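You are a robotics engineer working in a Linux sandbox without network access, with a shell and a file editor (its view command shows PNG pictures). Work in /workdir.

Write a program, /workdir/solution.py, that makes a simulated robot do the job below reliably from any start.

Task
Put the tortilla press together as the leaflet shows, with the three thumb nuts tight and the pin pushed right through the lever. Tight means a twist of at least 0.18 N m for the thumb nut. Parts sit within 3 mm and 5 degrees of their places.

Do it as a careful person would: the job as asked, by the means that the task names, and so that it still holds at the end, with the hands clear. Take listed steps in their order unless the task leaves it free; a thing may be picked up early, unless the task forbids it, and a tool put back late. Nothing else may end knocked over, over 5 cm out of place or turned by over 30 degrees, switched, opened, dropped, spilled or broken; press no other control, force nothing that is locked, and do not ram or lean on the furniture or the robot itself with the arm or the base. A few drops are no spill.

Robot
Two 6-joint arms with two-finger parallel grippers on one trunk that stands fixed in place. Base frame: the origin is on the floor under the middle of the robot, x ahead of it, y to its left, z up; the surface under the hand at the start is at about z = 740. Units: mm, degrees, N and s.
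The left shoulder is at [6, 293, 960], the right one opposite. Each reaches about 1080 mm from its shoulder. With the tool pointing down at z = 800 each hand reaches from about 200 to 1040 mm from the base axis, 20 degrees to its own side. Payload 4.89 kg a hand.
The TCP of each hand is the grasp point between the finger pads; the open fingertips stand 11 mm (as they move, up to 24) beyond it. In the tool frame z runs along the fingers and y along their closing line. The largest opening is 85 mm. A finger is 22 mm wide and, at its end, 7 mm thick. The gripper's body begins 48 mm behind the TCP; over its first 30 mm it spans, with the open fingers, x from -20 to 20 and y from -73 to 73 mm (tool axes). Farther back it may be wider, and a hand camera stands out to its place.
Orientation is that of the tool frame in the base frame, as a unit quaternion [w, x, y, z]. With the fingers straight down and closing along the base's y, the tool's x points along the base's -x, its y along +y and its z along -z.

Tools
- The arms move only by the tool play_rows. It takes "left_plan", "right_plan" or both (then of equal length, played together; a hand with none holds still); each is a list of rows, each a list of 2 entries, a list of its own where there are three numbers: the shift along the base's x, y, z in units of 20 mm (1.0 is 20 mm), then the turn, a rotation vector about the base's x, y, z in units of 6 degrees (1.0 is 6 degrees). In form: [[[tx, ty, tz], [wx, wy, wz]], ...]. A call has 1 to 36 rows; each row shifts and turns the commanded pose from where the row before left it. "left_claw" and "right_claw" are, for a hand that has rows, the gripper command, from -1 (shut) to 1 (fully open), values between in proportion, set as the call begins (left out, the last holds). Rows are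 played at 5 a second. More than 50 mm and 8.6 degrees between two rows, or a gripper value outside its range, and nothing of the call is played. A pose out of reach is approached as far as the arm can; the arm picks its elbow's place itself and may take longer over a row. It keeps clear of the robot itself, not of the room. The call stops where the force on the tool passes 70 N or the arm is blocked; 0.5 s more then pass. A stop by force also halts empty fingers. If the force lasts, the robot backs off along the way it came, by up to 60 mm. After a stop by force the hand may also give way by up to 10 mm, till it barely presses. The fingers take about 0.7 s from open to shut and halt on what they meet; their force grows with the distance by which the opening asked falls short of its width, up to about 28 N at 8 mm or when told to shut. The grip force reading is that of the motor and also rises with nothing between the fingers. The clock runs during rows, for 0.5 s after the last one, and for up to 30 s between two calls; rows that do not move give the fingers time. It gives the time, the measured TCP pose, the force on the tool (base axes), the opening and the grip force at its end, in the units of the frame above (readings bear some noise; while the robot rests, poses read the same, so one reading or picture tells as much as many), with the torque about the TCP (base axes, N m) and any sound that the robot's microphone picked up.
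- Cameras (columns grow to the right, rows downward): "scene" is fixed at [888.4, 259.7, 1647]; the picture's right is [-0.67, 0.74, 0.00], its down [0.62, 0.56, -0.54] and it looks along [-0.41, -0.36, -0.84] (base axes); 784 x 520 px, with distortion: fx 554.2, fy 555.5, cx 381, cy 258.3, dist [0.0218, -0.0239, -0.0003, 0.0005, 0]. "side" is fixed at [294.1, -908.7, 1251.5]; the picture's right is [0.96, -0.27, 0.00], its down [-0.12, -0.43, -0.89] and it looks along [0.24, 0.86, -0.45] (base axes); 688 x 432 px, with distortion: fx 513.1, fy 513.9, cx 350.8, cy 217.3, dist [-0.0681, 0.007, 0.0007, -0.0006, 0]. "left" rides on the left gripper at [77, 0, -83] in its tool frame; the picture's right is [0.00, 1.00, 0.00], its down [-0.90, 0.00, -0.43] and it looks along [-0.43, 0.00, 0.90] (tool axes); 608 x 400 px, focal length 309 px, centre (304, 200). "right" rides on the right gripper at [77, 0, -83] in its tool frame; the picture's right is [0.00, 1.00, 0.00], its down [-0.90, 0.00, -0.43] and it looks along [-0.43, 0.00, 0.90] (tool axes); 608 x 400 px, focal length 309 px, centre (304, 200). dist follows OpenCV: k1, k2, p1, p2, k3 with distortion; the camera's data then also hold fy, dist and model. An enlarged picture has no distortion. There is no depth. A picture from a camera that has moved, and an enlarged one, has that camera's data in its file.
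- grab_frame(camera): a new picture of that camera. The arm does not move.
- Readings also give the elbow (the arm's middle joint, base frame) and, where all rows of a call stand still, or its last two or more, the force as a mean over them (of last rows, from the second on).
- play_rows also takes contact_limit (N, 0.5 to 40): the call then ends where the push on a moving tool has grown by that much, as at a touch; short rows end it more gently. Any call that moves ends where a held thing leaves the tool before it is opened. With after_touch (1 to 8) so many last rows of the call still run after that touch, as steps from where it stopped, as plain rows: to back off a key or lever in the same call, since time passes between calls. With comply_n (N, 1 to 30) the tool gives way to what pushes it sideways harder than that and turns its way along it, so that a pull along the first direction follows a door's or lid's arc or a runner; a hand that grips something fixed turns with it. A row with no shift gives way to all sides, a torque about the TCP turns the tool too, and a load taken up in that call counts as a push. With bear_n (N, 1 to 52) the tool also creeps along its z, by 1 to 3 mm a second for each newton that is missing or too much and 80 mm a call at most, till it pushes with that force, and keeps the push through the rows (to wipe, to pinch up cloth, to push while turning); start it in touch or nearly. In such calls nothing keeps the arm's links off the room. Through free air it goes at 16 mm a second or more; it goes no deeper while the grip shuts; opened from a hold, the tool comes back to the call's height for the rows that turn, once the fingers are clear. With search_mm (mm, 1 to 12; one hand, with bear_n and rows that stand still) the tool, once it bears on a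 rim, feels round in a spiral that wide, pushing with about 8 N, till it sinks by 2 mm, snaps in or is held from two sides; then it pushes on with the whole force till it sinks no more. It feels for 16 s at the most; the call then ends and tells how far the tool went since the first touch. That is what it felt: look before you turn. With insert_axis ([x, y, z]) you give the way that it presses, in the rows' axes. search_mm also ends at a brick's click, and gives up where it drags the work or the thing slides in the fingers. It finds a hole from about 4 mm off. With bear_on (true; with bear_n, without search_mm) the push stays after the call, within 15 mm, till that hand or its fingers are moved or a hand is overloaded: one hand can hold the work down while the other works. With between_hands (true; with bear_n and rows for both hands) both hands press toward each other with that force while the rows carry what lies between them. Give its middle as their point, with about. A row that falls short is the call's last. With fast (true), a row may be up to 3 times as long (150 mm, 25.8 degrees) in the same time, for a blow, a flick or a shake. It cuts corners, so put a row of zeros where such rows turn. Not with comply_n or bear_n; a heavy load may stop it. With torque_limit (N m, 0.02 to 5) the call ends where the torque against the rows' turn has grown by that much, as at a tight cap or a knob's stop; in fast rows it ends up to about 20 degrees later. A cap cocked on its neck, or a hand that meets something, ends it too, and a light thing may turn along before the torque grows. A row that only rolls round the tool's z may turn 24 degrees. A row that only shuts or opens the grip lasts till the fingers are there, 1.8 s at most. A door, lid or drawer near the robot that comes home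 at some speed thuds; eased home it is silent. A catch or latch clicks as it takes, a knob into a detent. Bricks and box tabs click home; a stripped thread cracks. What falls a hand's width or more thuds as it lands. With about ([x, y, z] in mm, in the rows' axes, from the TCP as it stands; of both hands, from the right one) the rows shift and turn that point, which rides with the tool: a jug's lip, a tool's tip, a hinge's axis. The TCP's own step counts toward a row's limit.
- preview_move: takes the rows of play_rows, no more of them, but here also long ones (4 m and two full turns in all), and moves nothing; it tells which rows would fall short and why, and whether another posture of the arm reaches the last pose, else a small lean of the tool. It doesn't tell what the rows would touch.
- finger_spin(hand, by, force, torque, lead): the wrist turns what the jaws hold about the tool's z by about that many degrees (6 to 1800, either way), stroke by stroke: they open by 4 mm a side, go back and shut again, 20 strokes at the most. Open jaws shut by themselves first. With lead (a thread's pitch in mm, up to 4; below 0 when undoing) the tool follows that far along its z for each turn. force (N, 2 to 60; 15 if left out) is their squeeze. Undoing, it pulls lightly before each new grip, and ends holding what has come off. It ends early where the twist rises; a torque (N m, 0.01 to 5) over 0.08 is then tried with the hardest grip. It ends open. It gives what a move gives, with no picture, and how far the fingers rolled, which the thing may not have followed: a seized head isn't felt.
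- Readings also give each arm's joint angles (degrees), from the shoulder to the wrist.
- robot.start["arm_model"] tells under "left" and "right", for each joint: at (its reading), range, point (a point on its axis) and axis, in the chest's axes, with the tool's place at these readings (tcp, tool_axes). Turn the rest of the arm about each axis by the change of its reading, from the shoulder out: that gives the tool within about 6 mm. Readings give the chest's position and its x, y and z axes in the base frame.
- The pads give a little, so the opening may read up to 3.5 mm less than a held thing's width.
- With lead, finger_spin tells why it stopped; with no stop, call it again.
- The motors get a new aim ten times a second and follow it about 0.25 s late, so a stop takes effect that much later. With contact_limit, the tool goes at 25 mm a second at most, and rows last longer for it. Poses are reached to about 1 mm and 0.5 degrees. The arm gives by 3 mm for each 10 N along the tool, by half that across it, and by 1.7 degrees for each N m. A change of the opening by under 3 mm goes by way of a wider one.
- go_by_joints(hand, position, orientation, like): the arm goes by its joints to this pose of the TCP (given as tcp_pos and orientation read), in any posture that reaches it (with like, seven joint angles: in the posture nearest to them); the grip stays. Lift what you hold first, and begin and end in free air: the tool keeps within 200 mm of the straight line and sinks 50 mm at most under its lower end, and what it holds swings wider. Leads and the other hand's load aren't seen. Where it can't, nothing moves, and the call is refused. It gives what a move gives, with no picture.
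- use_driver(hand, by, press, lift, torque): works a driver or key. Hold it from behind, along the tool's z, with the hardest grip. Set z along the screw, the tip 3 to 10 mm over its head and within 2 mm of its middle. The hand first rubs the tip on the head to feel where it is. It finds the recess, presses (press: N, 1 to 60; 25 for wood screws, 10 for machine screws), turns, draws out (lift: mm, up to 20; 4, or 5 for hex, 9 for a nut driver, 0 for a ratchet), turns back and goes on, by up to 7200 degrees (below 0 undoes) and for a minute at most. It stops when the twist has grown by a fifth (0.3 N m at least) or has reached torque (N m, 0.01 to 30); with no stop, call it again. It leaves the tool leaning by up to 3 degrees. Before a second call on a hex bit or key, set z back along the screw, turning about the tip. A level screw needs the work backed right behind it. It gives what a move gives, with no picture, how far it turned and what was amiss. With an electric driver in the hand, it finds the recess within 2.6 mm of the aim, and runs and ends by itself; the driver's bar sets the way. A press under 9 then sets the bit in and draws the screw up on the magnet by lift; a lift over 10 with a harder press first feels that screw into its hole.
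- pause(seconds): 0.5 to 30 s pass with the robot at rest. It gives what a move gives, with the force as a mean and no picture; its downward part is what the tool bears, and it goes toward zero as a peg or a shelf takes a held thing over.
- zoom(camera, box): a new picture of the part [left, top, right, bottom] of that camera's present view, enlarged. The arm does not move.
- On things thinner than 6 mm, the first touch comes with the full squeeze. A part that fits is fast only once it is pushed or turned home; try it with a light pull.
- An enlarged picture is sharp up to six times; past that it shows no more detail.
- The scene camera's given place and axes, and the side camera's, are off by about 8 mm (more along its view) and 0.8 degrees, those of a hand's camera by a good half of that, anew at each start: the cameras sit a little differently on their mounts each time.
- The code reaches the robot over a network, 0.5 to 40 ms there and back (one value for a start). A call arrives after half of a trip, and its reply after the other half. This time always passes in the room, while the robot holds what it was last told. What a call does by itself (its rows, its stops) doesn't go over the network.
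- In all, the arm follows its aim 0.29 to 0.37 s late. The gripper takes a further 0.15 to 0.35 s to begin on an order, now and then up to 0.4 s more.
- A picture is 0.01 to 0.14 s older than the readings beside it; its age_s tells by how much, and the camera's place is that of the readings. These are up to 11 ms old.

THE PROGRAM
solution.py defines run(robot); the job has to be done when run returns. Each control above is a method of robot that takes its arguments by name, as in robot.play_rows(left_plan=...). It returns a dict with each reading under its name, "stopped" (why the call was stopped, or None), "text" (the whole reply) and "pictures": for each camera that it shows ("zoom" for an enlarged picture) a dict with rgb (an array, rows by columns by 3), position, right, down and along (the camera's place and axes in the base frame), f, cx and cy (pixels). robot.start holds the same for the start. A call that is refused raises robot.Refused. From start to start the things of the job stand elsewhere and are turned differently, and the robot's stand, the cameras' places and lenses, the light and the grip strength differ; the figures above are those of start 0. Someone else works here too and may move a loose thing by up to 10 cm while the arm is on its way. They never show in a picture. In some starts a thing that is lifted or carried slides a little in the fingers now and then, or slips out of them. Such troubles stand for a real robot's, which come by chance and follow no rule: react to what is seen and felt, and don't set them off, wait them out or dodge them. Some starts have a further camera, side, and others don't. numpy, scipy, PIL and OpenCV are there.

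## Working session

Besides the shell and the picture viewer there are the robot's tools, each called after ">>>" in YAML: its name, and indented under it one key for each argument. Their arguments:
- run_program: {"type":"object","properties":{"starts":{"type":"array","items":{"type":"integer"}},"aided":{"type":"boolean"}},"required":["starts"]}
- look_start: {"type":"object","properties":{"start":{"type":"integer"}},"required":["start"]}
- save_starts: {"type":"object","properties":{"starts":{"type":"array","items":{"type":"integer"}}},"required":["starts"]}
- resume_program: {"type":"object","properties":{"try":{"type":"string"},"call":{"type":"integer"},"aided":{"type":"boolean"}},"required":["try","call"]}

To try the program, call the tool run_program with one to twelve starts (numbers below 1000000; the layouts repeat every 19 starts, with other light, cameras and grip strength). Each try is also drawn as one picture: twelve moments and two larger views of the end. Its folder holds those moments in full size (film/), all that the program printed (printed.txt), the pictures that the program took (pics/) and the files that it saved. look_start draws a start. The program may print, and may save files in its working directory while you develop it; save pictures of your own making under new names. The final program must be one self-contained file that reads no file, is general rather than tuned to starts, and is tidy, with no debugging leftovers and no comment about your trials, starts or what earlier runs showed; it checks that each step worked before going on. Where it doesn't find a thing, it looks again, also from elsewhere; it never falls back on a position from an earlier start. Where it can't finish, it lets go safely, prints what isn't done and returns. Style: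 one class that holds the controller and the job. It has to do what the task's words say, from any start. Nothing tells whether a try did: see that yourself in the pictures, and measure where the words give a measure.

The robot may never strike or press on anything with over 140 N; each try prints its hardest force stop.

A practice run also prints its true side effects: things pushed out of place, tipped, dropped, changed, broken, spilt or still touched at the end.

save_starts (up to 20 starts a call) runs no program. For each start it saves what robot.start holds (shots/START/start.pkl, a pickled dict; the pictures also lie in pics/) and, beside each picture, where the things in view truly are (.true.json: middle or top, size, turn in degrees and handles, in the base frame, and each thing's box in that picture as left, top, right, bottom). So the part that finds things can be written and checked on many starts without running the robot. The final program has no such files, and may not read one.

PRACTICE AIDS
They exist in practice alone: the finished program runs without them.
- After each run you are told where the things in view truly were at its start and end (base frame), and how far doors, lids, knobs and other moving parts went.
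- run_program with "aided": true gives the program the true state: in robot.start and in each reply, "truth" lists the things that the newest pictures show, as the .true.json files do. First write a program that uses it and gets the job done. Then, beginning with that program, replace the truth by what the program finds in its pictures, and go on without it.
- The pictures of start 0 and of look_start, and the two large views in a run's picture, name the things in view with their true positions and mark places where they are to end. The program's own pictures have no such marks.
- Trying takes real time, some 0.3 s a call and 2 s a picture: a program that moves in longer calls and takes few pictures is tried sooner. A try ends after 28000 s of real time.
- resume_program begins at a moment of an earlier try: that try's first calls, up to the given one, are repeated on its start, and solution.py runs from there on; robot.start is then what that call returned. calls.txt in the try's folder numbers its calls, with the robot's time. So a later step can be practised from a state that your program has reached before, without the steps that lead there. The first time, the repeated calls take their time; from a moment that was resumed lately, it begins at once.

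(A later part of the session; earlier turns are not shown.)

>>> run_program:
  starts: [123,124,125,126,127,128,129,130,131,132]

```text
start 123: the program ran to its end; ended at 1596 s after 622 calls; force stops 0; side effects: none; picture: runs/039_start123/film.png
truly, at the start (base frame, mm): tortilla press base middle [619.0, 76.0, 773.0], turned -89.0 degrees; pressing plate middle [494.0, 301.0, 774.0], turned -87.0 degrees; hinge block middle [655.0, 311.0, 754.0], turned -87.0 degrees; lever fork middle [692.0, -233.0, 788.0], turned 72.0 degrees; press lever middle [533.0, -361.0, 755.0], turned -116.0 degrees; lever pin middle [593.0, -139.0, 766.0], turned -174.0 degrees; thumb nut middle [516.0, -109.0, 756.0], turned 96.0 degrees; thumb nut middle [545.0, -217.0, 756.0], turned 145.0 degrees; thumb nut middle [416.0, -179.0, 756.0], turned 63.0 degrees; plain parts board middle [540.0, 304.0, 744.0], turned -87.0 degrees; press leaflet middle [905.0, 29.0, 873.0], turned -94.0 degrees; notched parts board middle [558.0, -180.0, 753.0], turned -84.0 degrees
truly, at the end (base frame, mm): tortilla press base middle [616.0, 76.0, 773.0], turned -89.0 degrees; pressing plate middle [622.0, 75.0, 791.0], turned -89.0 degrees; hinge block middle [720.0, 77.0, 787.0], turned -89.0 degrees; lever fork middle [506.0, 73.0, 805.0], turned 91.0 degrees; press lever middle [618.0, 75.0, 829.0], turned -89.0 degrees; lever pin middle [507.0, 68.0, 828.0], turned -179.0 degrees; thumb nut middle [504.0, 133.0, 785.0], turned 130.0 degrees; thumb nut middle [730.0, 78.0, 801.0], turned 128.0 degrees; thumb nut middle [507.0, 13.0, 785.0], turned 99.0 degrees; plain parts board middle [540.0, 304.0, 744.0], turned -87.0 degrees; notched parts board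 middle [558.0, -180.0, 753.0], turned -84.0 degrees
The press is together.

start 124: the program ran to its end; ended at 1716 s after 683 calls; force stops 0; side effects: none; picture: runs/039_start124/film.png
truly, at the start (base frame, mm): tortilla press base middle [581.0, 80.0, 773.0], turned -92.0 degrees; pressing plate middle [548.0, 297.0, 774.0], turned -90.0 degrees; hinge block middle [710.0, 296.0, 754.0], turned -90.0 degrees; lever fork middle [723.0, -106.0, 788.0], turned -70.0 degrees; press lever middle [609.0, -255.0, 759.0], turned -91.0 degrees; lever pin middle [650.0, -131.0, 766.0], turned 179.0 degrees; thumb nut middle [514.0, -83.0, 756.0], turned 79.0 degrees; thumb nut middle [556.0, -205.0, 756.0], turned -144.0 degrees; thumb nut middle [474.0, -141.0, 756.0], turned 111.0 degrees; plain parts board middle [595.0, 297.0, 744.0], turned -90.0 degrees; notched parts board middle [610.0, -167.0, 753.0], turned -91.0 degrees
truly, at the end (base frame, mm): tortilla press base middle [580.0, 80.0, 773.0], turned -91.0 degrees; pressing plate middle [586.0, 80.0, 791.0], turned -91.0 degrees; hinge block middle [683.0, 78.0, 787.0], turned -91.0 degrees; lever fork middle [469.0, 84.0, 805.0], turned -91.0 degrees; press lever middle [580.0, 80.0, 829.0], turned -92.0 degrees; lever pin middle [469.0, 79.0, 828.0], turned 178.0 degrees; thumb nut middle [471.0, 143.0, 785.0], turned 91.0 degrees; thumb nut middle [693.0, 77.0, 801.0], turned 155.0 degrees; thumb nut middle [468.0, 23.0, 785.0], turned 150.0 degrees; plain parts board middle [595.0, 297.0, 744.0], turned -90.0 degrees
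Trouble: the first nut slipped out of the fingers
Trouble: the first nut slipped out of the fingers
Trouble: the fork slipped out of the fingers
The press is together.

start 125: the program ran to its end; ended at 1605 s after 624 calls; force stops 0; side effects: none; picture: runs/039_start125/film.png
truly, at the start (base frame, mm): tortilla press base middle [702.0, 61.0, 773.0], turned 94.0 degrees; pressing plate middle [604.0, 320.0, 774.0], turned -90.0 degrees; hinge block middle [766.0, 320.0, 754.0], turned -90.0 degrees; lever fork middle [764.0, -148.0, 788.0], turned -87.0 degrees; press lever middle [656.0, -267.0, 759.0], turned -87.0 degrees; lever pin middle [688.0, -140.0, 766.0], turned -177.0 degrees; thumb nut middle [600.0, -119.0, 756.0], turned 115.0 degrees; thumb nut middle [666.0, -217.0, 756.0], turned -51.0 degrees; thumb nut middle [493.0, -170.0, 756.0], turned -91.0 degrees; notched parts board middle [650.0, -179.0, 753.0], turned -87.0 degrees; plain parts board middle [651.0, 320.0, 744.0], turned -90.0 degrees
truly, at the end (base frame, mm): tortilla press base middle [701.0, 59.0, 773.0], turned 93.0 degrees; pressing plate middle [696.0, 59.0, 791.0], turned 93.0 degrees; hinge block middle [598.0, 53.0, 787.0], turned 93.0 degrees; lever fork middle [812.0, 64.0, 805.0], turned -87.0 degrees; press lever middle [700.0, 58.0, 829.0], turned 93.0 degrees; lever pin middle [813.0, 69.0, 828.0], turned 2.0 degrees; thumb nut middle [809.0, 125.0, 785.0], turned 38.0 degrees; thumb nut middle [588.0, 54.0, 801.0], turned -22.0 degrees; thumb nut middle [815.0, 5.0, 785.0], turned -49.0 degrees; plain parts board middle [651.0, 320.0, 744.0], turned -90.0 degrees
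The press is together.

start 126: the program ran to its end; ended at 1584 s after 613 calls; force stops 0; side effects: none; picture: runs/039_start126/film.png
truly, at the start (base frame, mm): tortilla press base middle [595.0, 71.0, 773.0], turned -88.0 degrees; pressing plate middle [549.0, 294.0, 774.0], turned -88.0 degrees; hinge block middle [710.0, 300.0, 754.0], turned -88.0 degrees; lever fork middle [718.0, -148.0, 788.0], turned -93.0 degrees; press lever middle [612.0, -279.0, 759.0], turned -79.0 degrees; lever pin middle [643.0, -132.0, 766.0], turned 177.0 degrees; thumb nut middle [570.0, -72.0, 756.0], turned -158.0 degrees; thumb nut middle [613.0, -207.0, 756.0], turned 27.0 degrees; thumb nut middle [460.0, -134.0, 756.0], turned -81.0 degrees; notched parts board middle [602.0, -167.0, 753.0], turned -93.0 degrees; plain parts board middle [595.0, 296.0, 744.0], turned -88.0 degrees
truly, at the end (base frame, mm): tortilla press base middle [594.0, 67.0, 773.0], turned -89.0 degrees; pressing plate middle [600.0, 67.0, 791.0], turned -89.0 degrees; hinge block middle [697.0, 69.0, 787.0], turned -89.0 degrees; lever fork middle [483.0, 66.0, 805.0], turned -89.0 degrees; press lever middle [595.0, 67.0, 829.0], turned -89.0 degrees; lever pin middle [484.0, 61.0, 828.0], turned -179.0 degrees; thumb nut middle [484.0, 6.0, 785.0], turned -114.0 degrees; thumb nut middle [707.0, 69.0, 801.0], turned 5.0 degrees; thumb nut middle [483.0, 126.0, 785.0], turned -53.0 degrees; plain parts board middle [596.0, 296.0, 744.0], turned -88.0 degrees
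The press is together.

start 127: the program ran to its end; ended at 1608 s after 612 calls; force stops 0; side effects: none; picture: runs/039_start127/film.png
truly, at the start (base frame, mm): tortilla press base middle [573.0, 21.0, 773.0], turned -89.0 degrees; pressing plate middle [536.0, 248.0, 774.0], turned -89.0 degrees; hinge block middle [698.0, 250.0, 754.0], turned -89.0 degrees; lever fork middle [719.0, -74.0, 777.0], turned -175.0 degrees; press lever middle [600.0, -315.0, 759.0], turned -87.0 degrees; lever pin middle [631.0, -188.0, 766.0], turned -177.0 degrees; thumb nut middle [523.0, -130.0, 756.0], turned 7.0 degrees; thumb nut middle [520.0, -248.0, 756.0], turned -160.0 degrees; thumb nut middle [468.0, -232.0, 756.0], turned 3.0 degrees; notched parts board middle [594.0, -227.0, 753.0], turned -87.0 degrees; plain parts board middle [583.0, 248.0, 744.0], turned -89.0 degrees; press leaflet middle [955.0, -43.0, 873.0], turned -84.0 degrees
truly, at the end (base frame, mm): tortilla press base middle [570.0, 18.0, 773.0], turned -91.0 degrees; pressing plate middle [576.0, 18.0, 791.0], turned -91.0 degrees; hinge block middle [673.0, 16.0, 787.0], turned -91.0 degrees; lever fork middle [460.0, 20.0, 805.0], turned 89.0 degrees; press lever middle [572.0, 19.0, 829.0], turned -91.0 degrees; lever pin middle [459.0, 15.0, 828.0], turned 179.0 degrees; thumb nut middle [684.0, 16.0, 801.0], turned -25.0 degrees; thumb nut middle [461.0, 81.0, 785.0], turned -115.0 degrees; thumb nut middle [458.0, -39.0, 785.0], turned 31.0 degrees; plain parts board middle [583.0, 248.0, 744.0], turned -89.0 degrees; notched parts board middle [592.0, -227.0, 753.0], turned -87.0 degrees
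The press is together.

start 128: the program ran to its end; ended at 1719 s after 663 calls; force stops 0; side effects: none; picture: runs/039_start128/film.png
truly, at the start (base frame, mm): tortilla press base middle [550.0, 68.0, 773.0], turned -85.0 degrees; pressing plate middle [435.0, 301.0, 774.0], turned -91.0 degrees; hinge block middle [597.0, 299.0, 754.0], turned -91.0 degrees; lever fork middle [657.0, -124.0, 788.0], turned 75.0 degrees; press lever middle [503.0, -394.0, 751.0], turned 73.0 degrees; lever pin middle [545.0, -131.0, 766.0], turned 180.0 degrees; thumb nut middle [486.0, -105.0, 756.0], turned -179.0 degrees; thumb nut middle [498.0, -171.0, 756.0], turned -177.0 degrees; thumb nut middle [420.0, -135.0, 756.0], turned -33.0 degrees; notched parts board middle [506.0, -168.0, 753.0], turned -90.0 degrees; press leaflet middle [845.0, -34.0, 873.0], turned -87.0 degrees; plain parts board middle [482.0, 301.0, 744.0], turned -91.0 degrees
truly, at the end (base frame, mm): tortilla press base middle [549.0, 68.0, 773.0], turned -85.0 degrees; pressing plate middle [555.0, 68.0, 791.0], turned -85.0 degrees; hinge block middle [652.0, 76.0, 787.0], turned -85.0 degrees; lever fork middle [439.0, 58.0, 805.0], turned 95.0 degrees; press lever middle [550.0, 68.0, 829.0], turned -85.0 degrees; lever pin middle [439.0, 53.0, 828.0], turned -175.0 degrees; thumb nut middle [662.0, 77.0, 801.0], turned 161.0 degrees; thumb nut middle [434.0, 118.0, 785.0], turned -138.0 degrees; thumb nut middle [444.0, -2.0, 785.0], turned 11.0 degrees; plain parts board middle [482.0, 301.0, 744.0], turned -91.0 degrees; notched parts board middle [506.0, -168.0, 753.0], turned -90.0 degrees
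Trouble: the block slipped out of the fingers
Trouble: the fingers didn't close on the third nut as they should
The press is together.

start 129: the program ran to its end; ended at 1636 s after 625 calls; force stops 0; side effects: none; picture: runs/039_start129/film.png
truly, at the start (base frame, mm): tortilla press base middle [642.0, -62.0, 773.0], turned -94.0 degrees; pressing plate middle [538.0, 169.0, 774.0], turned -90.0 degrees; hinge block middle [699.0, 168.0, 754.0], turned -90.0 degrees; lever fork middle [817.0, -350.0, 785.0], turned -15.0 degrees; press lever middle [556.0, -439.0, 759.0], turned 77.0 degrees; lever pin middle [652.0, -294.0, 766.0], turned -177.0 degrees; thumb nut middle [474.0, -239.0, 756.0], turned 149.0 degrees; thumb nut middle [509.0, -338.0, 756.0], turned -177.0 degrees; thumb nut middle [428.0, -269.0, 748.0], turned -9.0 degrees; notched parts board middle [615.0, -333.0, 753.0], turned -87.0 degrees; plain parts board middle [584.0, 169.0, 744.0], turned -90.0 degrees
truly, at the end (base frame, mm): tortilla press base middle [639.0, -61.0, 773.0], turned -94.0 degrees; pressing plate middle [645.0, -61.0, 791.0], turned -94.0 degrees; hinge block middle [741.0, -69.0, 787.0], turned -94.0 degrees; lever fork middle [528.0, -53.0, 805.0], turned 86.0 degrees; press lever middle [640.0, -61.0, 829.0], turned -94.0 degrees; lever pin middle [527.0, -58.0, 828.0], turned 176.0 degrees; thumb nut middle [525.0, -114.0, 785.0], turned -179.0 degrees; thumb nut middle [752.0, -69.0, 801.0], turned -178.0 degrees; thumb nut middle [533.0, 6.0, 785.0], turned 32.0 degrees; notched parts board middle [615.0, -333.0, 753.0], turned -87.0 degrees
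The press is together.

start 130: the program ran to its end; ended at 1545 s after 616 calls; force stops 0; side effects: none; picture: runs/039_start130/film.png
truly, at the start (base frame, mm): tortilla press base middle [436.0, 80.0, 773.0], turned -88.0 degrees; pressing plate middle [383.0, 302.0, 774.0], turned -86.0 degrees; hinge block middle [544.0, 312.0, 754.0], turned -86.0 degrees; lever fork middle [506.0, -357.0, 780.0], turned 172.0 degrees; press lever middle [453.0, -258.0, 759.0], turned -90.0 degrees; lever pin middle [490.0, -133.0, 766.0], turned -180.0 degrees; thumb nut middle [398.0, -82.0, 756.0], turned -21.0 degrees; thumb nut middle [399.0, -141.0, 756.0], turned 122.0 degrees; thumb nut middle [351.0, -115.0, 756.0], turned -88.0 degrees; plain parts board middle [429.0, 305.0, 744.0], turned -86.0 degrees; press leaflet middle [788.0, 17.0, 873.0], turned -83.0 degrees; notched parts board middle [451.0, -170.0, 753.0], turned -90.0 degrees
truly, at the end (base frame, mm): tortilla press base middle [433.0, 79.0, 773.0], turned -87.0 degrees; pressing plate middle [439.0, 79.0, 791.0], turned -87.0 degrees; hinge block middle [536.0, 85.0, 787.0], turned -87.0 degrees; lever fork middle [322.0, 73.0, 805.0], turned -87.0 degrees; press lever middle [434.0, 79.0, 829.0], turned -87.0 degrees; lever pin middle [323.0, 68.0, 828.0], turned -177.0 degrees; thumb nut middle [546.0, 85.0, 801.0], turned -29.0 degrees; thumb nut middle [320.0, 134.0, 785.0], turned 158.0 degrees; thumb nut middle [326.0, 14.0, 785.0], turned -57.0 degrees; plain parts board middle [429.0, 305.0, 744.0], turned -86.0 degrees; notched parts board middle [451.0, -170.0, 753.0], turned -90.0 degrees
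The press is together.

start 131: the program ran to its end; ended at 1768 s after 695 calls; force stops 0; side effects: none; picture: runs/039_start131/film.png
truly, at the start (base frame, mm): tortilla press base middle [491.0, -15.0, 773.0], turned -90.0 degrees; pressing plate middle [431.0, 214.0, 774.0], turned -89.0 degrees; hinge block middle [593.0, 218.0, 754.0], turned -89.0 degrees; lever fork middle [630.0, -207.0, 788.0], turned -112.0 degrees; press lever middle [501.0, -362.0, 759.0], turned -89.0 degrees; lever pin middle [537.0, -237.0, 766.0], turned -179.0 degrees; thumb nut middle [462.0, -200.0, 756.0], turned 91.0 degrees; thumb nut middle [429.0, -311.0, 756.0], turned -164.0 degrees; thumb nut middle [348.0, -226.0, 756.0], turned -100.0 degrees; notched parts board middle [498.0, -274.0, 753.0], turned -89.0 degrees; plain parts board middle [478.0, 215.0, 744.0], turned -89.0 degrees; press leaflet middle [832.0, -68.0, 873.0], turned -79.0 degrees
truly, at the end (base frame, mm): tortilla press base middle [488.0, -17.0, 773.0], turned -91.0 degrees; pressing plate middle [494.0, -17.0, 791.0], turned -91.0 degrees; hinge block middle [591.0, -19.0, 787.0], turned -91.0 degrees; lever fork middle [377.0, -15.0, 805.0], turned -91.0 degrees; press lever middle [488.0, -17.0, 829.0], turned -91.0 degrees; lever pin middle [376.0, -20.0, 828.0], turned 178.0 degrees; thumb nut middle [602.0, -20.0, 801.0], turned 64.0 degrees; thumb nut middle [379.0, 45.0, 785.0], turned -115.0 degrees; thumb nut middle [376.0, -75.0, 785.0], turned -115.0 degrees; notched parts board middle [498.0, -274.0, 753.0], turned -89.0 degrees; plain parts board middle [478.0, 215.0, 744.0], turned -89.0 degrees
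Trouble: the plate slipped out of the fingers
Trouble: the second nut is no longer where it was
Trouble: the hand met something on its way down
The press is together.

start 132: the program ran to its end; ended at 1671 s after 634 calls; force stops 0; side effects: none; picture: runs/039_start132/film.png
truly, at the start (base frame, mm): tortilla press base middle [491.0, 25.0, 773.0], turned -94.0 degrees; pressing plate middle [454.0, 270.0, 774.0], turned -90.0 degrees; hinge block middle [616.0, 270.0, 754.0], turned -90.0 degrees; lever fork middle [667.0, -223.0, 788.0], turned -7.0 degrees; press lever middle [451.0, -383.0, 756.0], turned 127.0 degrees; lever pin middle [554.0, -186.0, 766.0], turned -179.0 degrees; thumb nut middle [466.0, -126.0, 756.0], turned -131.0 degrees; thumb nut middle [446.0, -238.0, 756.0], turned -115.0 degrees; thumb nut middle [323.0, -204.0, 748.0], turned -1.0 degrees; notched parts board middle [516.0, -224.0, 753.0], turned -89.0 degrees; press leaflet middle [818.0, 31.0, 873.0], turned -91.0 degrees; plain parts board middle [501.0, 270.0, 744.0], turned -90.0 degrees
truly, at the end (base frame, mm): tortilla press base middle [488.0, 25.0, 773.0], turned -95.0 degrees; pressing plate middle [494.0, 25.0, 791.0], turned -95.0 degrees; hinge block middle [590.0, 16.0, 787.0], turned -95.0 degrees; lever fork middle [377.0, 35.0, 805.0], turned 85.0 degrees; press lever middle [489.0, 26.0, 829.0], turned -95.0 degrees; lever pin middle [378.0, 30.0, 828.0], turned 175.0 degrees; thumb nut middle [383.0, 94.0, 785.0], turned -116.0 degrees; thumb nut middle [601.0, 15.0, 801.0], turned -118.0 degrees; thumb nut middle [373.0, -25.0, 785.0], turned 32.0 degrees; plain parts board middle [501.0, 270.0, 744.0], turned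 -90.0 degrees; notched parts board middle [516.0, -224.0, 753.0], turned -89.0 degrees
Trouble: the block slipped out of the fingers
The press is together.
```

View /workdir/runs/039_start131/film.png

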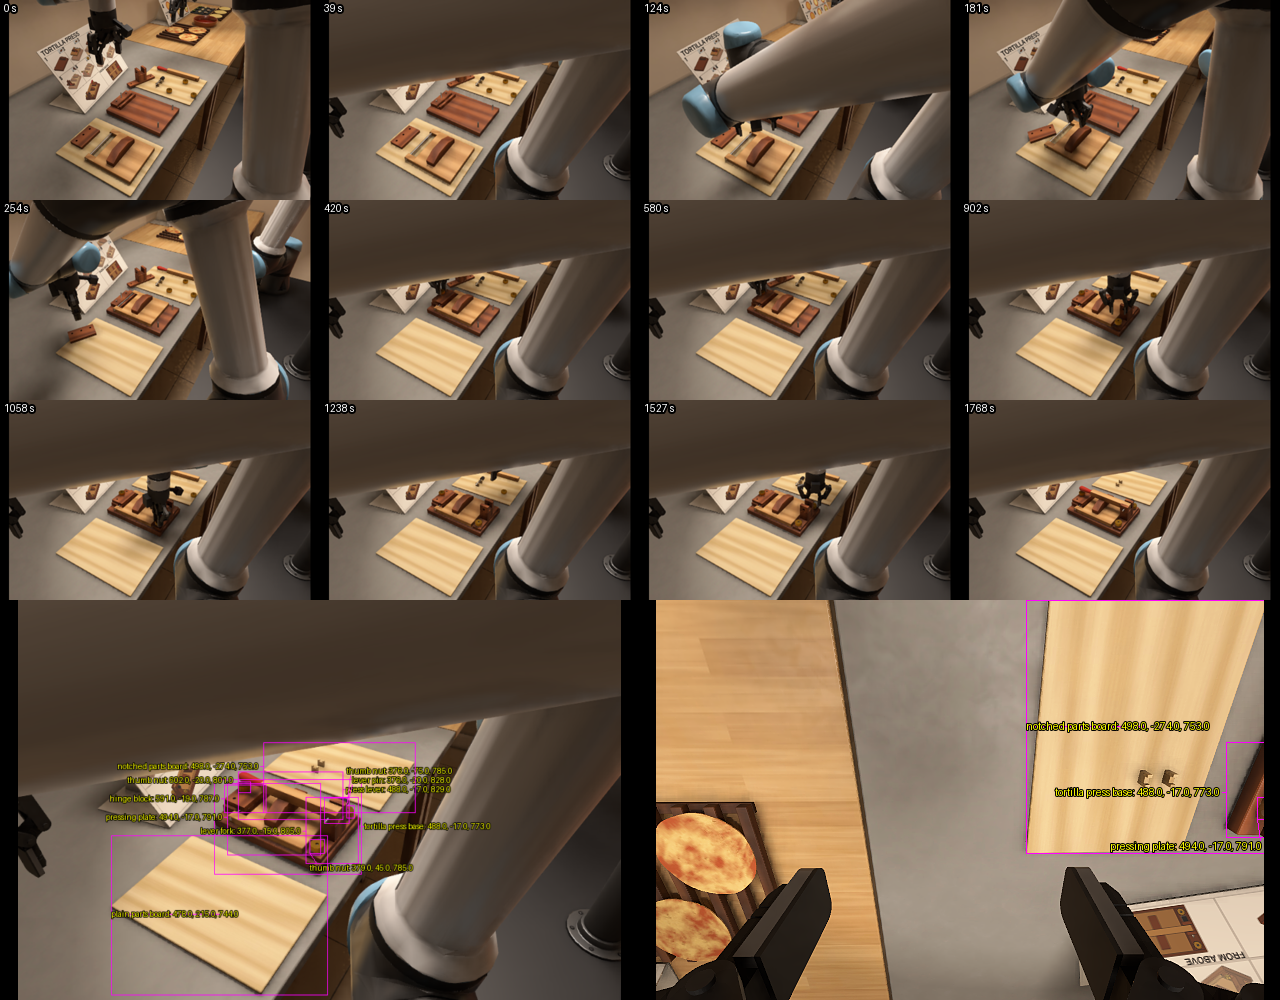

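>>> run_program:
  starts: [133,134,135,136,137,138,139,140,141,142]

```text
start 133: the program ran to its end; ended at 1628 s after 632 calls; force stops 0; side effects: none; picture: runs/040_start133/film.png
truly, at the start (base frame, mm): tortilla press base middle [566.0, -19.0, 773.0], turned -90.0 degrees; pressing plate middle [491.0, 200.0, 774.0], turned -86.0 degrees; hinge block middle [652.0, 211.0, 754.0], turned -86.0 degrees; lever fork middle [669.0, -236.0, 788.0], turned -89.0 degrees; press lever middle [571.0, -418.0, 755.0], turned -60.0 degrees; lever pin middle [593.0, -225.0, 766.0], turned -179.0 degrees; thumb nut middle [460.0, -200.0, 756.0], turned 162.0 degrees; thumb nut middle [486.0, -280.0, 756.0], turned 7.0 degrees; thumb nut middle [372.0, -285.0, 748.0], turned -75.0 degrees; press leaflet middle [891.0, -51.0, 873.0], turned -87.0 degrees; plain parts board middle [538.0, 203.0, 744.0], turned -86.0 degrees; notched parts board middle [554.0, -263.0, 753.0], turned -89.0 degrees
truly, at the end (base frame, mm): tortilla press base middle [563.0, -20.0, 773.0], turned -89.0 degrees; pressing plate middle [569.0, -20.0, 791.0], turned -89.0 degrees; hinge block middle [667.0, -19.0, 787.0], turned -89.0 degrees; lever fork middle [452.0, -22.0, 805.0], turned -90.0 degrees; press lever middle [564.0, -20.0, 829.0], turned -90.0 degrees; lever pin middle [452.0, -27.0, 828.0], turned -179.0 degrees; thumb nut middle [676.0, -19.0, 801.0], turned 156.0 degrees; thumb nut middle [453.0, -81.0, 785.0], turned 67.0 degrees; thumb nut middle [452.0, 39.0, 785.0], turned -23.0 degrees; notched parts board middle [554.0, -263.0, 753.0], turned -89.0 degrees; plain parts board middle [538.0, 203.0, 744.0], turned -86.0 degrees
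Trouble: the fingers didn't close on the first nut as they should
The press is together.

start 134: the program ran to its end; ended at 1670 s after 624 calls; force stops 0; side effects: none; picture: runs/040_start134/film.png
truly, at the start (base frame, mm): tortilla press base middle [499.0, -22.0, 773.0], turned -91.0 degrees; pressing plate middle [429.0, 208.0, 774.0], turned -92.0 degrees; hinge block middle [591.0, 203.0, 754.0], turned -92.0 degrees; lever fork middle [620.0, -270.0, 788.0], turned -96.0 degrees; press lever middle [496.0, -371.0, 759.0], turned -96.0 degrees; lever pin middle [546.0, -250.0, 766.0], turned 174.0 degrees; thumb nut middle [476.0, -205.0, 756.0], turned 84.0 degrees; thumb nut middle [517.0, -321.0, 756.0], turned -80.0 degrees; thumb nut middle [420.0, -250.0, 756.0], turned 27.0 degrees; plain parts board middle [476.0, 206.0, 744.0], turned -92.0 degrees; press leaflet middle [823.0, -67.0, 873.0], turned -99.0 degrees; notched parts board middle [503.0, -283.0, 753.0], turned -96.0 degrees
truly, at the end (base frame, mm): tortilla press base middle [496.0, -23.0, 773.0], turned -91.0 degrees; pressing plate middle [502.0, -23.0, 791.0], turned -90.0 degrees; hinge block middle [600.0, -24.0, 787.0], turned -90.0 degrees; lever fork middle [385.0, -22.0, 805.0], turned -91.0 degrees; press lever middle [497.0, -23.0, 829.0], turned -90.0 degrees; lever pin middle [386.0, -27.0, 828.0], turned 179.0 degrees; thumb nut middle [385.0, -82.0, 785.0], turned 128.0 degrees; thumb nut middle [610.0, -24.0, 801.0], turned -112.0 degrees; thumb nut middle [386.0, 38.0, 785.0], turned 68.0 degrees; notched parts board middle [503.0, -283.0, 753.0], turned -96.0 degrees; plain parts board middle [476.0, 206.0, 744.0], turned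 -92.0 degrees
The press is together.

start 135: the program ran to its end; ended at 1659 s after 635 calls; force stops 0; side effects: none; picture: runs/040_start135/film.png
truly, at the start (base frame, mm): tortilla press base middle [493.0, 16.0, 773.0], turned -91.0 degrees; pressing plate middle [447.0, 252.0, 774.0], turned -88.0 degrees; hinge block middle [609.0, 258.0, 754.0], turned -88.0 degrees; lever fork middle [616.0, -195.0, 788.0], turned -90.0 degrees; press lever middle [548.0, -396.0, 751.0], turned -100.0 degrees; lever pin middle [540.0, -183.0, 766.0], turned -180.0 degrees; thumb nut middle [494.0, -115.0, 756.0], turned 7.0 degrees; thumb nut middle [424.0, -234.0, 756.0], turned -106.0 degrees; thumb nut middle [358.0, -204.0, 756.0], turned -85.0 degrees; notched parts board middle [501.0, -220.0, 753.0], turned -90.0 degrees; plain parts board middle [494.0, 254.0, 744.0], turned -88.0 degrees; press leaflet middle [817.0, -36.0, 873.0], turned -99.0 degrees
truly, at the end (base frame, mm): tortilla press base middle [491.0, 15.0, 773.0], turned -91.0 degrees; pressing plate middle [497.0, 15.0, 791.0], turned -90.0 degrees; hinge block middle [595.0, 14.0, 787.0], turned -90.0 degrees; lever fork middle [380.0, 17.0, 805.0], turned -90.0 degrees; press lever middle [493.0, 16.0, 829.0], turned -91.0 degrees; lever pin middle [380.0, 11.0, 828.0], turned -180.0 degrees; thumb nut middle [381.0, 77.0, 785.0], turned 41.0 degrees; thumb nut middle [604.0, 14.0, 801.0], turned -112.0 degrees; thumb nut middle [380.0, -43.0, 785.0], turned -51.0 degrees; plain parts board middle [494.0, 254.0, 744.0], turned -88.0 degrees; notched parts board middle [501.0, -220.0, 753.0], turned -90.0 degrees
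The press is together.

start 136: the program ran to its end; ended at 1663 s after 650 calls; force stops 0; side effects: none; picture: runs/040_start136/film.png
truly, at the start (base frame, mm): tortilla press base middle [688.0, 38.0, 773.0], turned -87.0 degrees; pressing plate middle [604.0, 270.0, 774.0], turned -90.0 degrees; hinge block middle [766.0, 270.0, 754.0], turned -90.0 degrees; lever fork middle [785.0, -200.0, 788.0], turned 74.0 degrees; press lever middle [658.0, -334.0, 759.0], turned -86.0 degrees; lever pin middle [686.0, -206.0, 766.0], turned -176.0 degrees; thumb nut middle [517.0, -152.0, 756.0], turned 111.0 degrees; thumb nut middle [557.0, -258.0, 756.0], turned 122.0 degrees; thumb nut middle [472.0, -224.0, 754.0], turned 89.0 degrees; plain parts board middle [651.0, 270.0, 744.0], turned -90.0 degrees; notched parts board middle [650.0, -246.0, 753.0], turned -86.0 degrees
truly, at the end (base frame, mm): tortilla press base middle [689.0, 41.0, 773.0], turned -88.0 degrees; pressing plate middle [695.0, 41.0, 791.0], turned -88.0 degrees; hinge block middle [792.0, 44.0, 787.0], turned -88.0 degrees; lever fork middle [578.0, 37.0, 805.0], turned 92.0 degrees; press lever middle [689.0, 41.0, 829.0], turned -88.0 degrees; lever pin middle [577.0, 31.0, 828.0], turned -178.0 degrees; thumb nut middle [576.0, 97.0, 785.0], turned 162.0 degrees; thumb nut middle [802.0, 45.0, 801.0], turned 101.0 degrees; thumb nut middle [581.0, -23.0, 785.0], turned -173.0 degrees; plain parts board middle [651.0, 270.0, 744.0], turned -90.0 degrees; notched parts board middle [650.0, -246.0, 753.0], turned -86.0 degrees
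The press is together.

start 137: the program ran to its end; ended at 1598 s after 609 calls; force stops 0; side effects: none; picture: runs/040_start137/film.png
truly, at the start (base frame, mm): tortilla press base middle [629.0, 44.0, 773.0], turned -87.0 degrees; pressing plate middle [584.0, 263.0, 774.0], turned -90.0 degrees; hinge block middle [745.0, 263.0, 754.0], turned -90.0 degrees; lever fork middle [766.0, -146.0, 788.0], turned -74.0 degrees; press lever middle [653.0, -308.0, 759.0], turned -90.0 degrees; lever pin middle [690.0, -183.0, 766.0], turned -180.0 degrees; thumb nut middle [624.0, -137.0, 756.0], turned 48.0 degrees; thumb nut middle [647.0, -256.0, 756.0], turned -84.0 degrees; thumb nut middle [482.0, -177.0, 750.0], turned -37.0 degrees; plain parts board middle [630.0, 263.0, 744.0], turned -90.0 degrees; notched parts board middle [651.0, -220.0, 753.0], turned -90.0 degrees
truly, at the end (base frame, mm): tortilla press base middle [627.0, 43.0, 773.0], turned -86.0 degrees; pressing plate middle [633.0, 43.0, 791.0], turned -86.0 degrees; hinge block middle [731.0, 49.0, 787.0], turned -87.0 degrees; lever fork middle [516.0, 37.0, 805.0], turned -86.0 degrees; press lever middle [628.0, 43.0, 829.0], turned -87.0 degrees; lever pin middle [517.0, 32.0, 828.0], turned -176.0 degrees; thumb nut middle [513.0, 96.0, 785.0], turned 101.0 degrees; thumb nut middle [741.0, 50.0, 801.0], turned -78.0 degrees; thumb nut middle [521.0, -24.0, 785.0], turned 5.0 degrees; plain parts board middle [630.0, 263.0, 744.0], turned -90.0 degrees; notched parts board middle [651.0, -220.0, 753.0], turned -90.0 degrees
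The press is together.

start 138: the program ran to its end; ended at 1721 s after 687 calls; force stops 0; side effects: none; picture: runs/040_start138/film.png
truly, at the start (base frame, mm): tortilla press base middle [706.0, -50.0, 773.0], turned -92.0 degrees; pressing plate middle [604.0, 170.0, 774.0], turned -90.0 degrees; hinge block middle [766.0, 170.0, 754.0], turned -90.0 degrees; lever fork middle [878.0, -364.0, 757.0], turned 96.0 degrees; press lever middle [653.0, -408.0, 759.0], turned -90.0 degrees; lever pin middle [690.0, -283.0, 766.0], turned -180.0 degrees; thumb nut middle [630.0, -231.0, 756.0], turned -107.0 degrees; thumb nut middle [597.0, -310.0, 756.0], turned 162.0 degrees; thumb nut middle [529.0, -258.0, 756.0], turned 14.0 degrees; plain parts board middle [651.0, 170.0, 744.0], turned -90.0 degrees; notched parts board middle [651.0, -320.0, 753.0], turned -90.0 degrees
truly, at the end (base frame, mm): tortilla press base middle [704.0, -50.0, 773.0], turned -92.0 degrees; pressing plate middle [710.0, -50.0, 791.0], turned -92.0 degrees; hinge block middle [808.0, -53.0, 787.0], turned -92.0 degrees; lever fork middle [593.0, -45.0, 805.0], turned -92.0 degrees; press lever middle [705.0, -48.0, 829.0], turned -92.0 degrees; lever pin middle [593.0, -51.0, 828.0], turned 180.0 degrees; thumb nut middle [595.0, 14.0, 785.0], turned -55.0 degrees; thumb nut middle [592.0, -106.0, 785.0], turned -146.0 degrees; thumb nut middle [818.0, -53.0, 801.0], turned 6.0 degrees; notched parts board middle [651.0, -320.0, 753.0], turned -90.0 degrees
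The press is together.

start 139: the program ran to its end; ended at 1599 s after 617 calls; force stops 0; side effects: none; picture: runs/040_start139/film.png
truly, at the start (base frame, mm): tortilla press base middle [620.0, -17.0, 773.0], turned 80.0 degrees; pressing plate middle [554.0, 220.0, 774.0], turned -90.0 degrees; hinge block middle [716.0, 220.0, 754.0], turned -90.0 degrees; lever fork middle [767.0, -276.0, 788.0], turned -176.0 degrees; press lever middle [598.0, -355.0, 759.0], turned -92.0 degrees; lever pin middle [659.0, -227.0, 766.0], turned 177.0 degrees; thumb nut middle [558.0, -198.0, 756.0], turned 56.0 degrees; thumb nut middle [598.0, -293.0, 756.0], turned 155.0 degrees; thumb nut middle [418.0, -290.0, 748.0], turned 40.0 degrees; notched parts board middle [617.0, -262.0, 753.0], turned -93.0 degrees; plain parts board middle [601.0, 220.0, 744.0], turned -90.0 degrees; linen caddy middle [686.0, -350.0, 595.0], turned -90.0 degrees
truly, at the end (base frame, mm): tortilla press base middle [618.0, -18.0, 773.0], turned 80.0 degrees; pressing plate middle [612.0, -18.0, 791.0], turned 80.0 degrees; hinge block middle [516.0, -1.0, 787.0], turned 80.0 degrees; lever fork middle [726.0, -36.0, 805.0], turned -100.0 degrees; press lever middle [616.0, -17.0, 829.0], turned 80.0 degrees; lever pin middle [728.0, -31.0, 828.0], turned -10.0 degrees; thumb nut middle [506.0, 1.0, 801.0], turned 56.0 degrees; thumb nut middle [716.0, -96.0, 785.0], turned -159.0 degrees; thumb nut middle [737.0, 22.0, 785.0], turned 82.0 degrees; notched parts board middle [617.0, -262.0, 753.0], turned -93.0 degrees; plain parts board middle [601.0, 220.0, 744.0], turned -90.0 degrees
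The press is together.

start 140: the program ran to its end; ended at 1602 s after 621 calls; force stops 0; side effects: none; picture: runs/040_start140/film.png
truly, at the start (base frame, mm): tortilla press base middle [452.0, -2.0, 773.0], turned -91.0 degrees; pressing plate middle [454.0, 208.0, 774.0], turned -90.0 degrees; hinge block middle [649.0, 61.0, 751.0], turned -120.0 degrees; lever fork middle [617.0, -242.0, 788.0], turned -89.0 degrees; press lever middle [428.0, -362.0, 759.0], turned -85.0 degrees; lever pin middle [541.0, -231.0, 766.0], turned -179.0 degrees; thumb nut middle [496.0, -189.0, 756.0], turned -45.0 degrees; thumb nut middle [452.0, -296.0, 756.0], turned 158.0 degrees; thumb nut middle [380.0, -251.0, 756.0], turned 134.0 degrees; press leaflet middle [840.0, -37.0, 873.0], turned -91.0 degrees; plain parts board middle [501.0, 208.0, 744.0], turned -90.0 degrees; notched parts board middle [502.0, -268.0, 753.0], turned -89.0 degrees
truly, at the end (base frame, mm): tortilla press base middle [450.0, -1.0, 773.0], turned -93.0 degrees; pressing plate middle [455.0, -2.0, 791.0], turned -93.0 degrees; hinge block middle [554.0, -5.0, 787.0], turned -93.0 degrees; lever fork middle [340.0, 4.0, 805.0], turned -93.0 degrees; press lever middle [453.0, -1.0, 829.0], turned -93.0 degrees; lever pin middle [341.0, -1.0, 828.0], turned 177.0 degrees; thumb nut middle [563.0, -6.0, 801.0], turned -63.0 degrees; thumb nut middle [342.0, 64.0, 785.0], turned -147.0 degrees; thumb nut middle [337.0, -55.0, 785.0], turned 178.0 degrees; notched parts board middle [502.0, -268.0, 753.0], turned -89.0 degrees; plain parts board middle [501.0, 208.0, 744.0], turned -90.0 degrees
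The press is together.

start 141: the program ran to its end; ended at 1611 s after 614 calls; force stops 0; side effects: none; picture: runs/040_start141/film.png
truly, at the start (base frame, mm): tortilla press base middle [617.0, -71.0, 773.0], turned 87.0 degrees; pressing plate middle [554.0, 170.0, 774.0], turned -90.0 degrees; hinge block middle [716.0, 170.0, 754.0], turned -90.0 degrees; lever fork middle [708.0, -258.0, 788.0], turned -87.0 degrees; press lever middle [549.0, -449.0, 754.0], turned -100.0 degrees; lever pin middle [648.0, -279.0, 766.0], turned 177.0 degrees; thumb nut middle [550.0, -251.0, 756.0], turned 56.0 degrees; thumb nut middle [534.0, -335.0, 756.0], turned 113.0 degrees; thumb nut middle [472.0, -296.0, 756.0], turned 105.0 degrees; notched parts board middle [606.0, -314.0, 753.0], turned -93.0 degrees; plain parts board middle [601.0, 170.0, 744.0], turned -90.0 degrees
truly, at the end (base frame, mm): tortilla press base middle [616.0, -71.0, 773.0], turned 87.0 degrees; pressing plate middle [610.0, -71.0, 791.0], turned 87.0 degrees; hinge block middle [513.0, -66.0, 787.0], turned 87.0 degrees; lever fork middle [726.0, -77.0, 805.0], turned -93.0 degrees; press lever middle [614.0, -71.0, 829.0], turned 87.0 degrees; lever pin middle [727.0, -72.0, 828.0], turned -3.0 degrees; thumb nut middle [723.0, -137.0, 785.0], turned 93.0 degrees; thumb nut middle [502.0, -66.0, 801.0], turned 92.0 degrees; thumb nut middle [729.0, -17.0, 785.0], turned 152.0 degrees; notched parts board middle [606.0, -314.0, 753.0], turned -93.0 degrees
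The press is together.

start 142: the program ran to its end; ended at 1630 s after 627 calls; force stops 0; side effects: none; picture: runs/040_start142/film.png
truly, at the start (base frame, mm): tortilla press base middle [619.0, 76.0, 773.0], turned -89.0 degrees; pressing plate middle [494.0, 301.0, 774.0], turned -87.0 degrees; hinge block middle [655.0, 311.0, 754.0], turned -87.0 degrees; lever fork middle [692.0, -233.0, 788.0], turned 72.0 degrees; press lever middle [533.0, -361.0, 755.0], turned -116.0 degrees; lever pin middle [593.0, -139.0, 766.0], turned -174.0 degrees; thumb nut middle [516.0, -109.0, 756.0], turned 96.0 degrees; thumb nut middle [545.0, -217.0, 756.0], turned 145.0 degrees; thumb nut middle [416.0, -179.0, 756.0], turned 63.0 degrees; notched parts board middle [558.0, -180.0, 753.0], turned -84.0 degrees; plain parts board middle [540.0, 304.0, 744.0], turned -87.0 degrees
truly, at the end (base frame, mm): tortilla press base middle [619.0, 76.0, 773.0], turned -88.0 degrees; pressing plate middle [625.0, 75.0, 791.0], turned -88.0 degrees; hinge block middle [722.0, 79.0, 787.0], turned -88.0 degrees; lever fork middle [508.0, 72.0, 805.0], turned 92.0 degrees; press lever middle [620.0, 76.0, 829.0], turned -88.0 degrees; lever pin middle [507.0, 67.0, 828.0], turned -178.0 degrees; thumb nut middle [510.0, 12.0, 785.0], turned 130.0 degrees; thumb nut middle [732.0, 79.0, 801.0], turned 125.0 degrees; thumb nut middle [506.0, 132.0, 785.0], turned 99.0 degrees; plain parts board middle [540.0, 304.0, 744.0], turned -87.0 degrees; notched parts board middle [558.0, -180.0, 753.0], turned -84.0 degrees
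Trouble: the third nut slipped out of the fingers
The press is together.
```

```bash
cd /workdir && cmp solution.py final_039.py && echo same; ls runs/040_start140 | head -20; cat > chk.py <<'E'
import numpy as np
# start: base, plate, block, fork, lever, pin (x, y, z, turn), three nuts (x, y, z)
D={123:"616 76 773 -89;622 75 791 -89;720 77 787 -89;506 73 805 91;618 75 829 -89;507 68 828 -179;504 133 785;730 78 801;507 13 785",
124:"580 80 773 -91;586 80 791 -91;683 78 787 -91;469 84 805 -91;580 80 829 -92;469 79 828 178;471 143 785;693 77 801;468 23 785",
125:"701 59 773 93;696 59 791 93;598 53 787 93;812 64 805 -87;700 58 829 93;813 69 828 2;809 125 785;588 54 801;815 5 785",
126:"594 67 773 -89;600 67 791 -89;697 69 787 -89;483 66 805 -89;595 67 829 -89;484 61 828 -179;484 6 785;707 69 801;483 126 785",
127:"570 18 773 -91;576 18 791 -91;673 16 787 -91;460 20 805 89;572 19 829 -91;459 15 828 179;684 16 801;461 81 785;458 -39 785",
128:"549 68 773 -85;555 68 791 -85;652 76 787 -85;439 58 805 95;550 68 829 -85;439 53 828 -175;662 77 801;434 118 785;444 -2 785",
129:"639 -61 773 -94;645 -61 791 -94;741 -69 787 -94;528 -53 805 86;640 -61 829 -94;527 -58 828 176;525 -114 785;752 -69 801;533 6 785",
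130:"433 79 773 -87;439 79 791 -87;536 85 787 -87;322 73 805 -87;434 79 829 -87;323 68 828 -177;546 85 801;320 134 785;326 14 785",
131:"488 -17 773 -91;494 -17 791 -91;591 -19 787 -91;377 -15 805 -91;488 -17 829 -91;376 -20 828 178;602 -20 801;379 45 785;376 -75 785",
132:"488 25 773 -95;494 25 791 -95;590 16 787 -95;377 35 805 85;489 26 829 -95;378 30 828 175;383 94 785;601 15 801;373 -25 785",
133:"563 -20 773 -89;569 -20 791 -89;667 -19 787 -89;452 -22 805 -90;564 -20 829 -90;452 -27 828 -179;676 -19 801;453 -81 785;452 39 785",
134:"496 -23 773 -91;502 -23 791 -90;600 -24 787 -90;385 -22 805 -91;497 -23 829 -90;386 -27 828 179;385 -82 785;610 -24 801;386 38 785",
135:"491 15 773 -91;497 15 791 -90;595 14 787 -90;380 17 805 -90;493 16 829 -91;380 11 828 -180;381 77 785;604 14 801;380 -43 785",
136:"689 41 773 -88;695 41 791 -88;792 44 787 -88;578 37 805 92;689 41 829 -88;577 31 828 -178;576 97 785;802 45 801;581 -23 785",
137:"627 43 773 -86;633 43 791 -86;731 49 787 -87;516 37 805 -86;628 43 829 -87;517 32 828 -176;513 96 785;741 50 801;521 -24 785",
138:"704 -50 773 -92;710 -50 791 -92;808 -53 787 -92;593 -45 805 -92;705 -48 829 -92;593 -51 828 180;595 14 785;592 -106 785;818 -53 801",
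139:"618 -18 773 80;612 -18 791 80;516 -1 787 80;726 -36 805 -100;616 -17 829 80;728 -31 828 -10;506 1 801;716 -96 785;737 22 785",
140:"450 -1 773 -93;455 -2 791 -93;554 -5 787 -93;340 4 805 -93;453 -1 829 -93;341 -1 828 177;563 -6 801;342 64 785;337 -55 785",
141:"616 -71 773 87;610 -71 791 87;513 -66 787 87;726 -77 805 -93;614 -71 829 87;727 -72 828 -3;723 -137 785;502 -66 801;729 -17 785",
142:"619 76 773 -88;625 75 791 -88;722 79 787 -88;508 72 805 92;620 76 829 -88;507 67 828 -178;510 12 785;732 79 801;506 132 785"}
seat=np.array([(6,0,18),(104,0,14),(-111,0,32),(1,0,56),(-111,-4.8,55.5)]); nuts=np.array([(114.5,0,28),(-111,60.2,12),(-111,-60.2,12)])
for k,s in D.items():
    P=[np.array(p.split(),float) for p in s.split(';')]; a=np.radians(P[0][3]+90); R=np.array([[np.cos(a),-np.sin(a),0],[np.sin(a),np.cos(a),0],[0,0,1]])
    L=np.array([(p[:3]-P[0][:3])@R for p in P[1:]])
    e=np.r_[np.linalg.norm(L[:5]-seat,axis=1),np.linalg.norm(L[5:,None]-nuts,axis=2).min(0)]
    t=[abs((p[3]-P[0][3]+45)%90-45) for p in P[1:6]]
    print(k,e.round(1),max(t))
E
python3 chk.py; cat runs/039*/printed.txt runs/040*/printed.txt | sort | uniq -c; grep -l slipped runs/039*/printed.txt runs/040*/printed.txt
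```

```text
same
calls.txt
film
film.png
pics
printed.txt
solution.py
123 [1.1 0.8 1.4 1.4 2.3 0.5 1.3 1.3] 0.0
124 [0.1 1.  2.1 1.  1.9 1.8 1.3 1.3] 1.0
125 [1.  1.  0.8 0.9 1.6 1.7 0.3 0.3] 1.0
126 [0.1 1.  0.9 0.  1.3 1.5 1.3 1.1] 0.0
127 [0.1 1.  1.  1.4 0.5 0.5 1.3 1.3] 0.0
128 [0.5 1.2 0.7 0.1 0.8 1.4 0.9 0.5] 0.0
129 [0.4 1.9 0.4 0.1 1.1 1.2 1.  1.2] 0.0
130 [0.3 1.  0.2 0.1 0.9 1.3 1.2 1.2] 0.0
131 [0.1 1.  0.1 1.  1.1 1.1 0.9 0.3] 1.0
132 [0.5 1.6 0.5 1.1 1.1 1.1 0.7 0.9] 0.0
133 [0.1 0.8 0.1 0.  0.6 1.8 1.3 1.1] 1.0
134 [0.1 0.8 0.9 0.  1.6 1.1 1.1 1.3] 1.0
135 [0.1 0.8 0.1 1.4 1.2 1.8 0.1 1.1] 1.0
136 [0.2 1.1 0.1 1.  1.9 1.4 0.3 0.8] 0.0
137 [0.4 1.3 1.8 0.1 1.7 1.  1.2 1. ] 1.0
138 [0.2 0.6 1.1 2.  0.5 1.1 0.2 1.1] 2.0
139 [1.  1.1 1.8 1.3 1.6 1.2 1.  0.8] 0.0
140 [1.2 1.4 1.2 2.  2.4 1.7 1.  1. ] 0.0
141 [0.3 1.  0.9 1.  0.5 1.1 0.7 1. ] 0.0
142 [1.2 1.1 0.1 0.  1.4 1.7 0.3 0.2] 0.0
     20 The press is together.
      2 Trouble: the block slipped out of the fingers
      1 Trouble: the fingers didn't close on the first nut as they should
      1 Trouble: the fingers didn't close on the third nut as they should
      2 Trouble: the first nut slipped out of the fingers
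      1 Trouble: the fork slipped out of the fingers
      1 Trouble: the hand met something on its way down
      1 Trouble: the plate slipped out of the fingers
      1 Trouble: the second nut is no longer where it was
      1 Trouble: the third nut slipped out of the fingers
runs/039_start124/printed.txt
runs/039_start128/printed.txt
runs/039_start131/printed.txt
runs/039_start132/printed.txt
runs/040_start142/printed.txt
```

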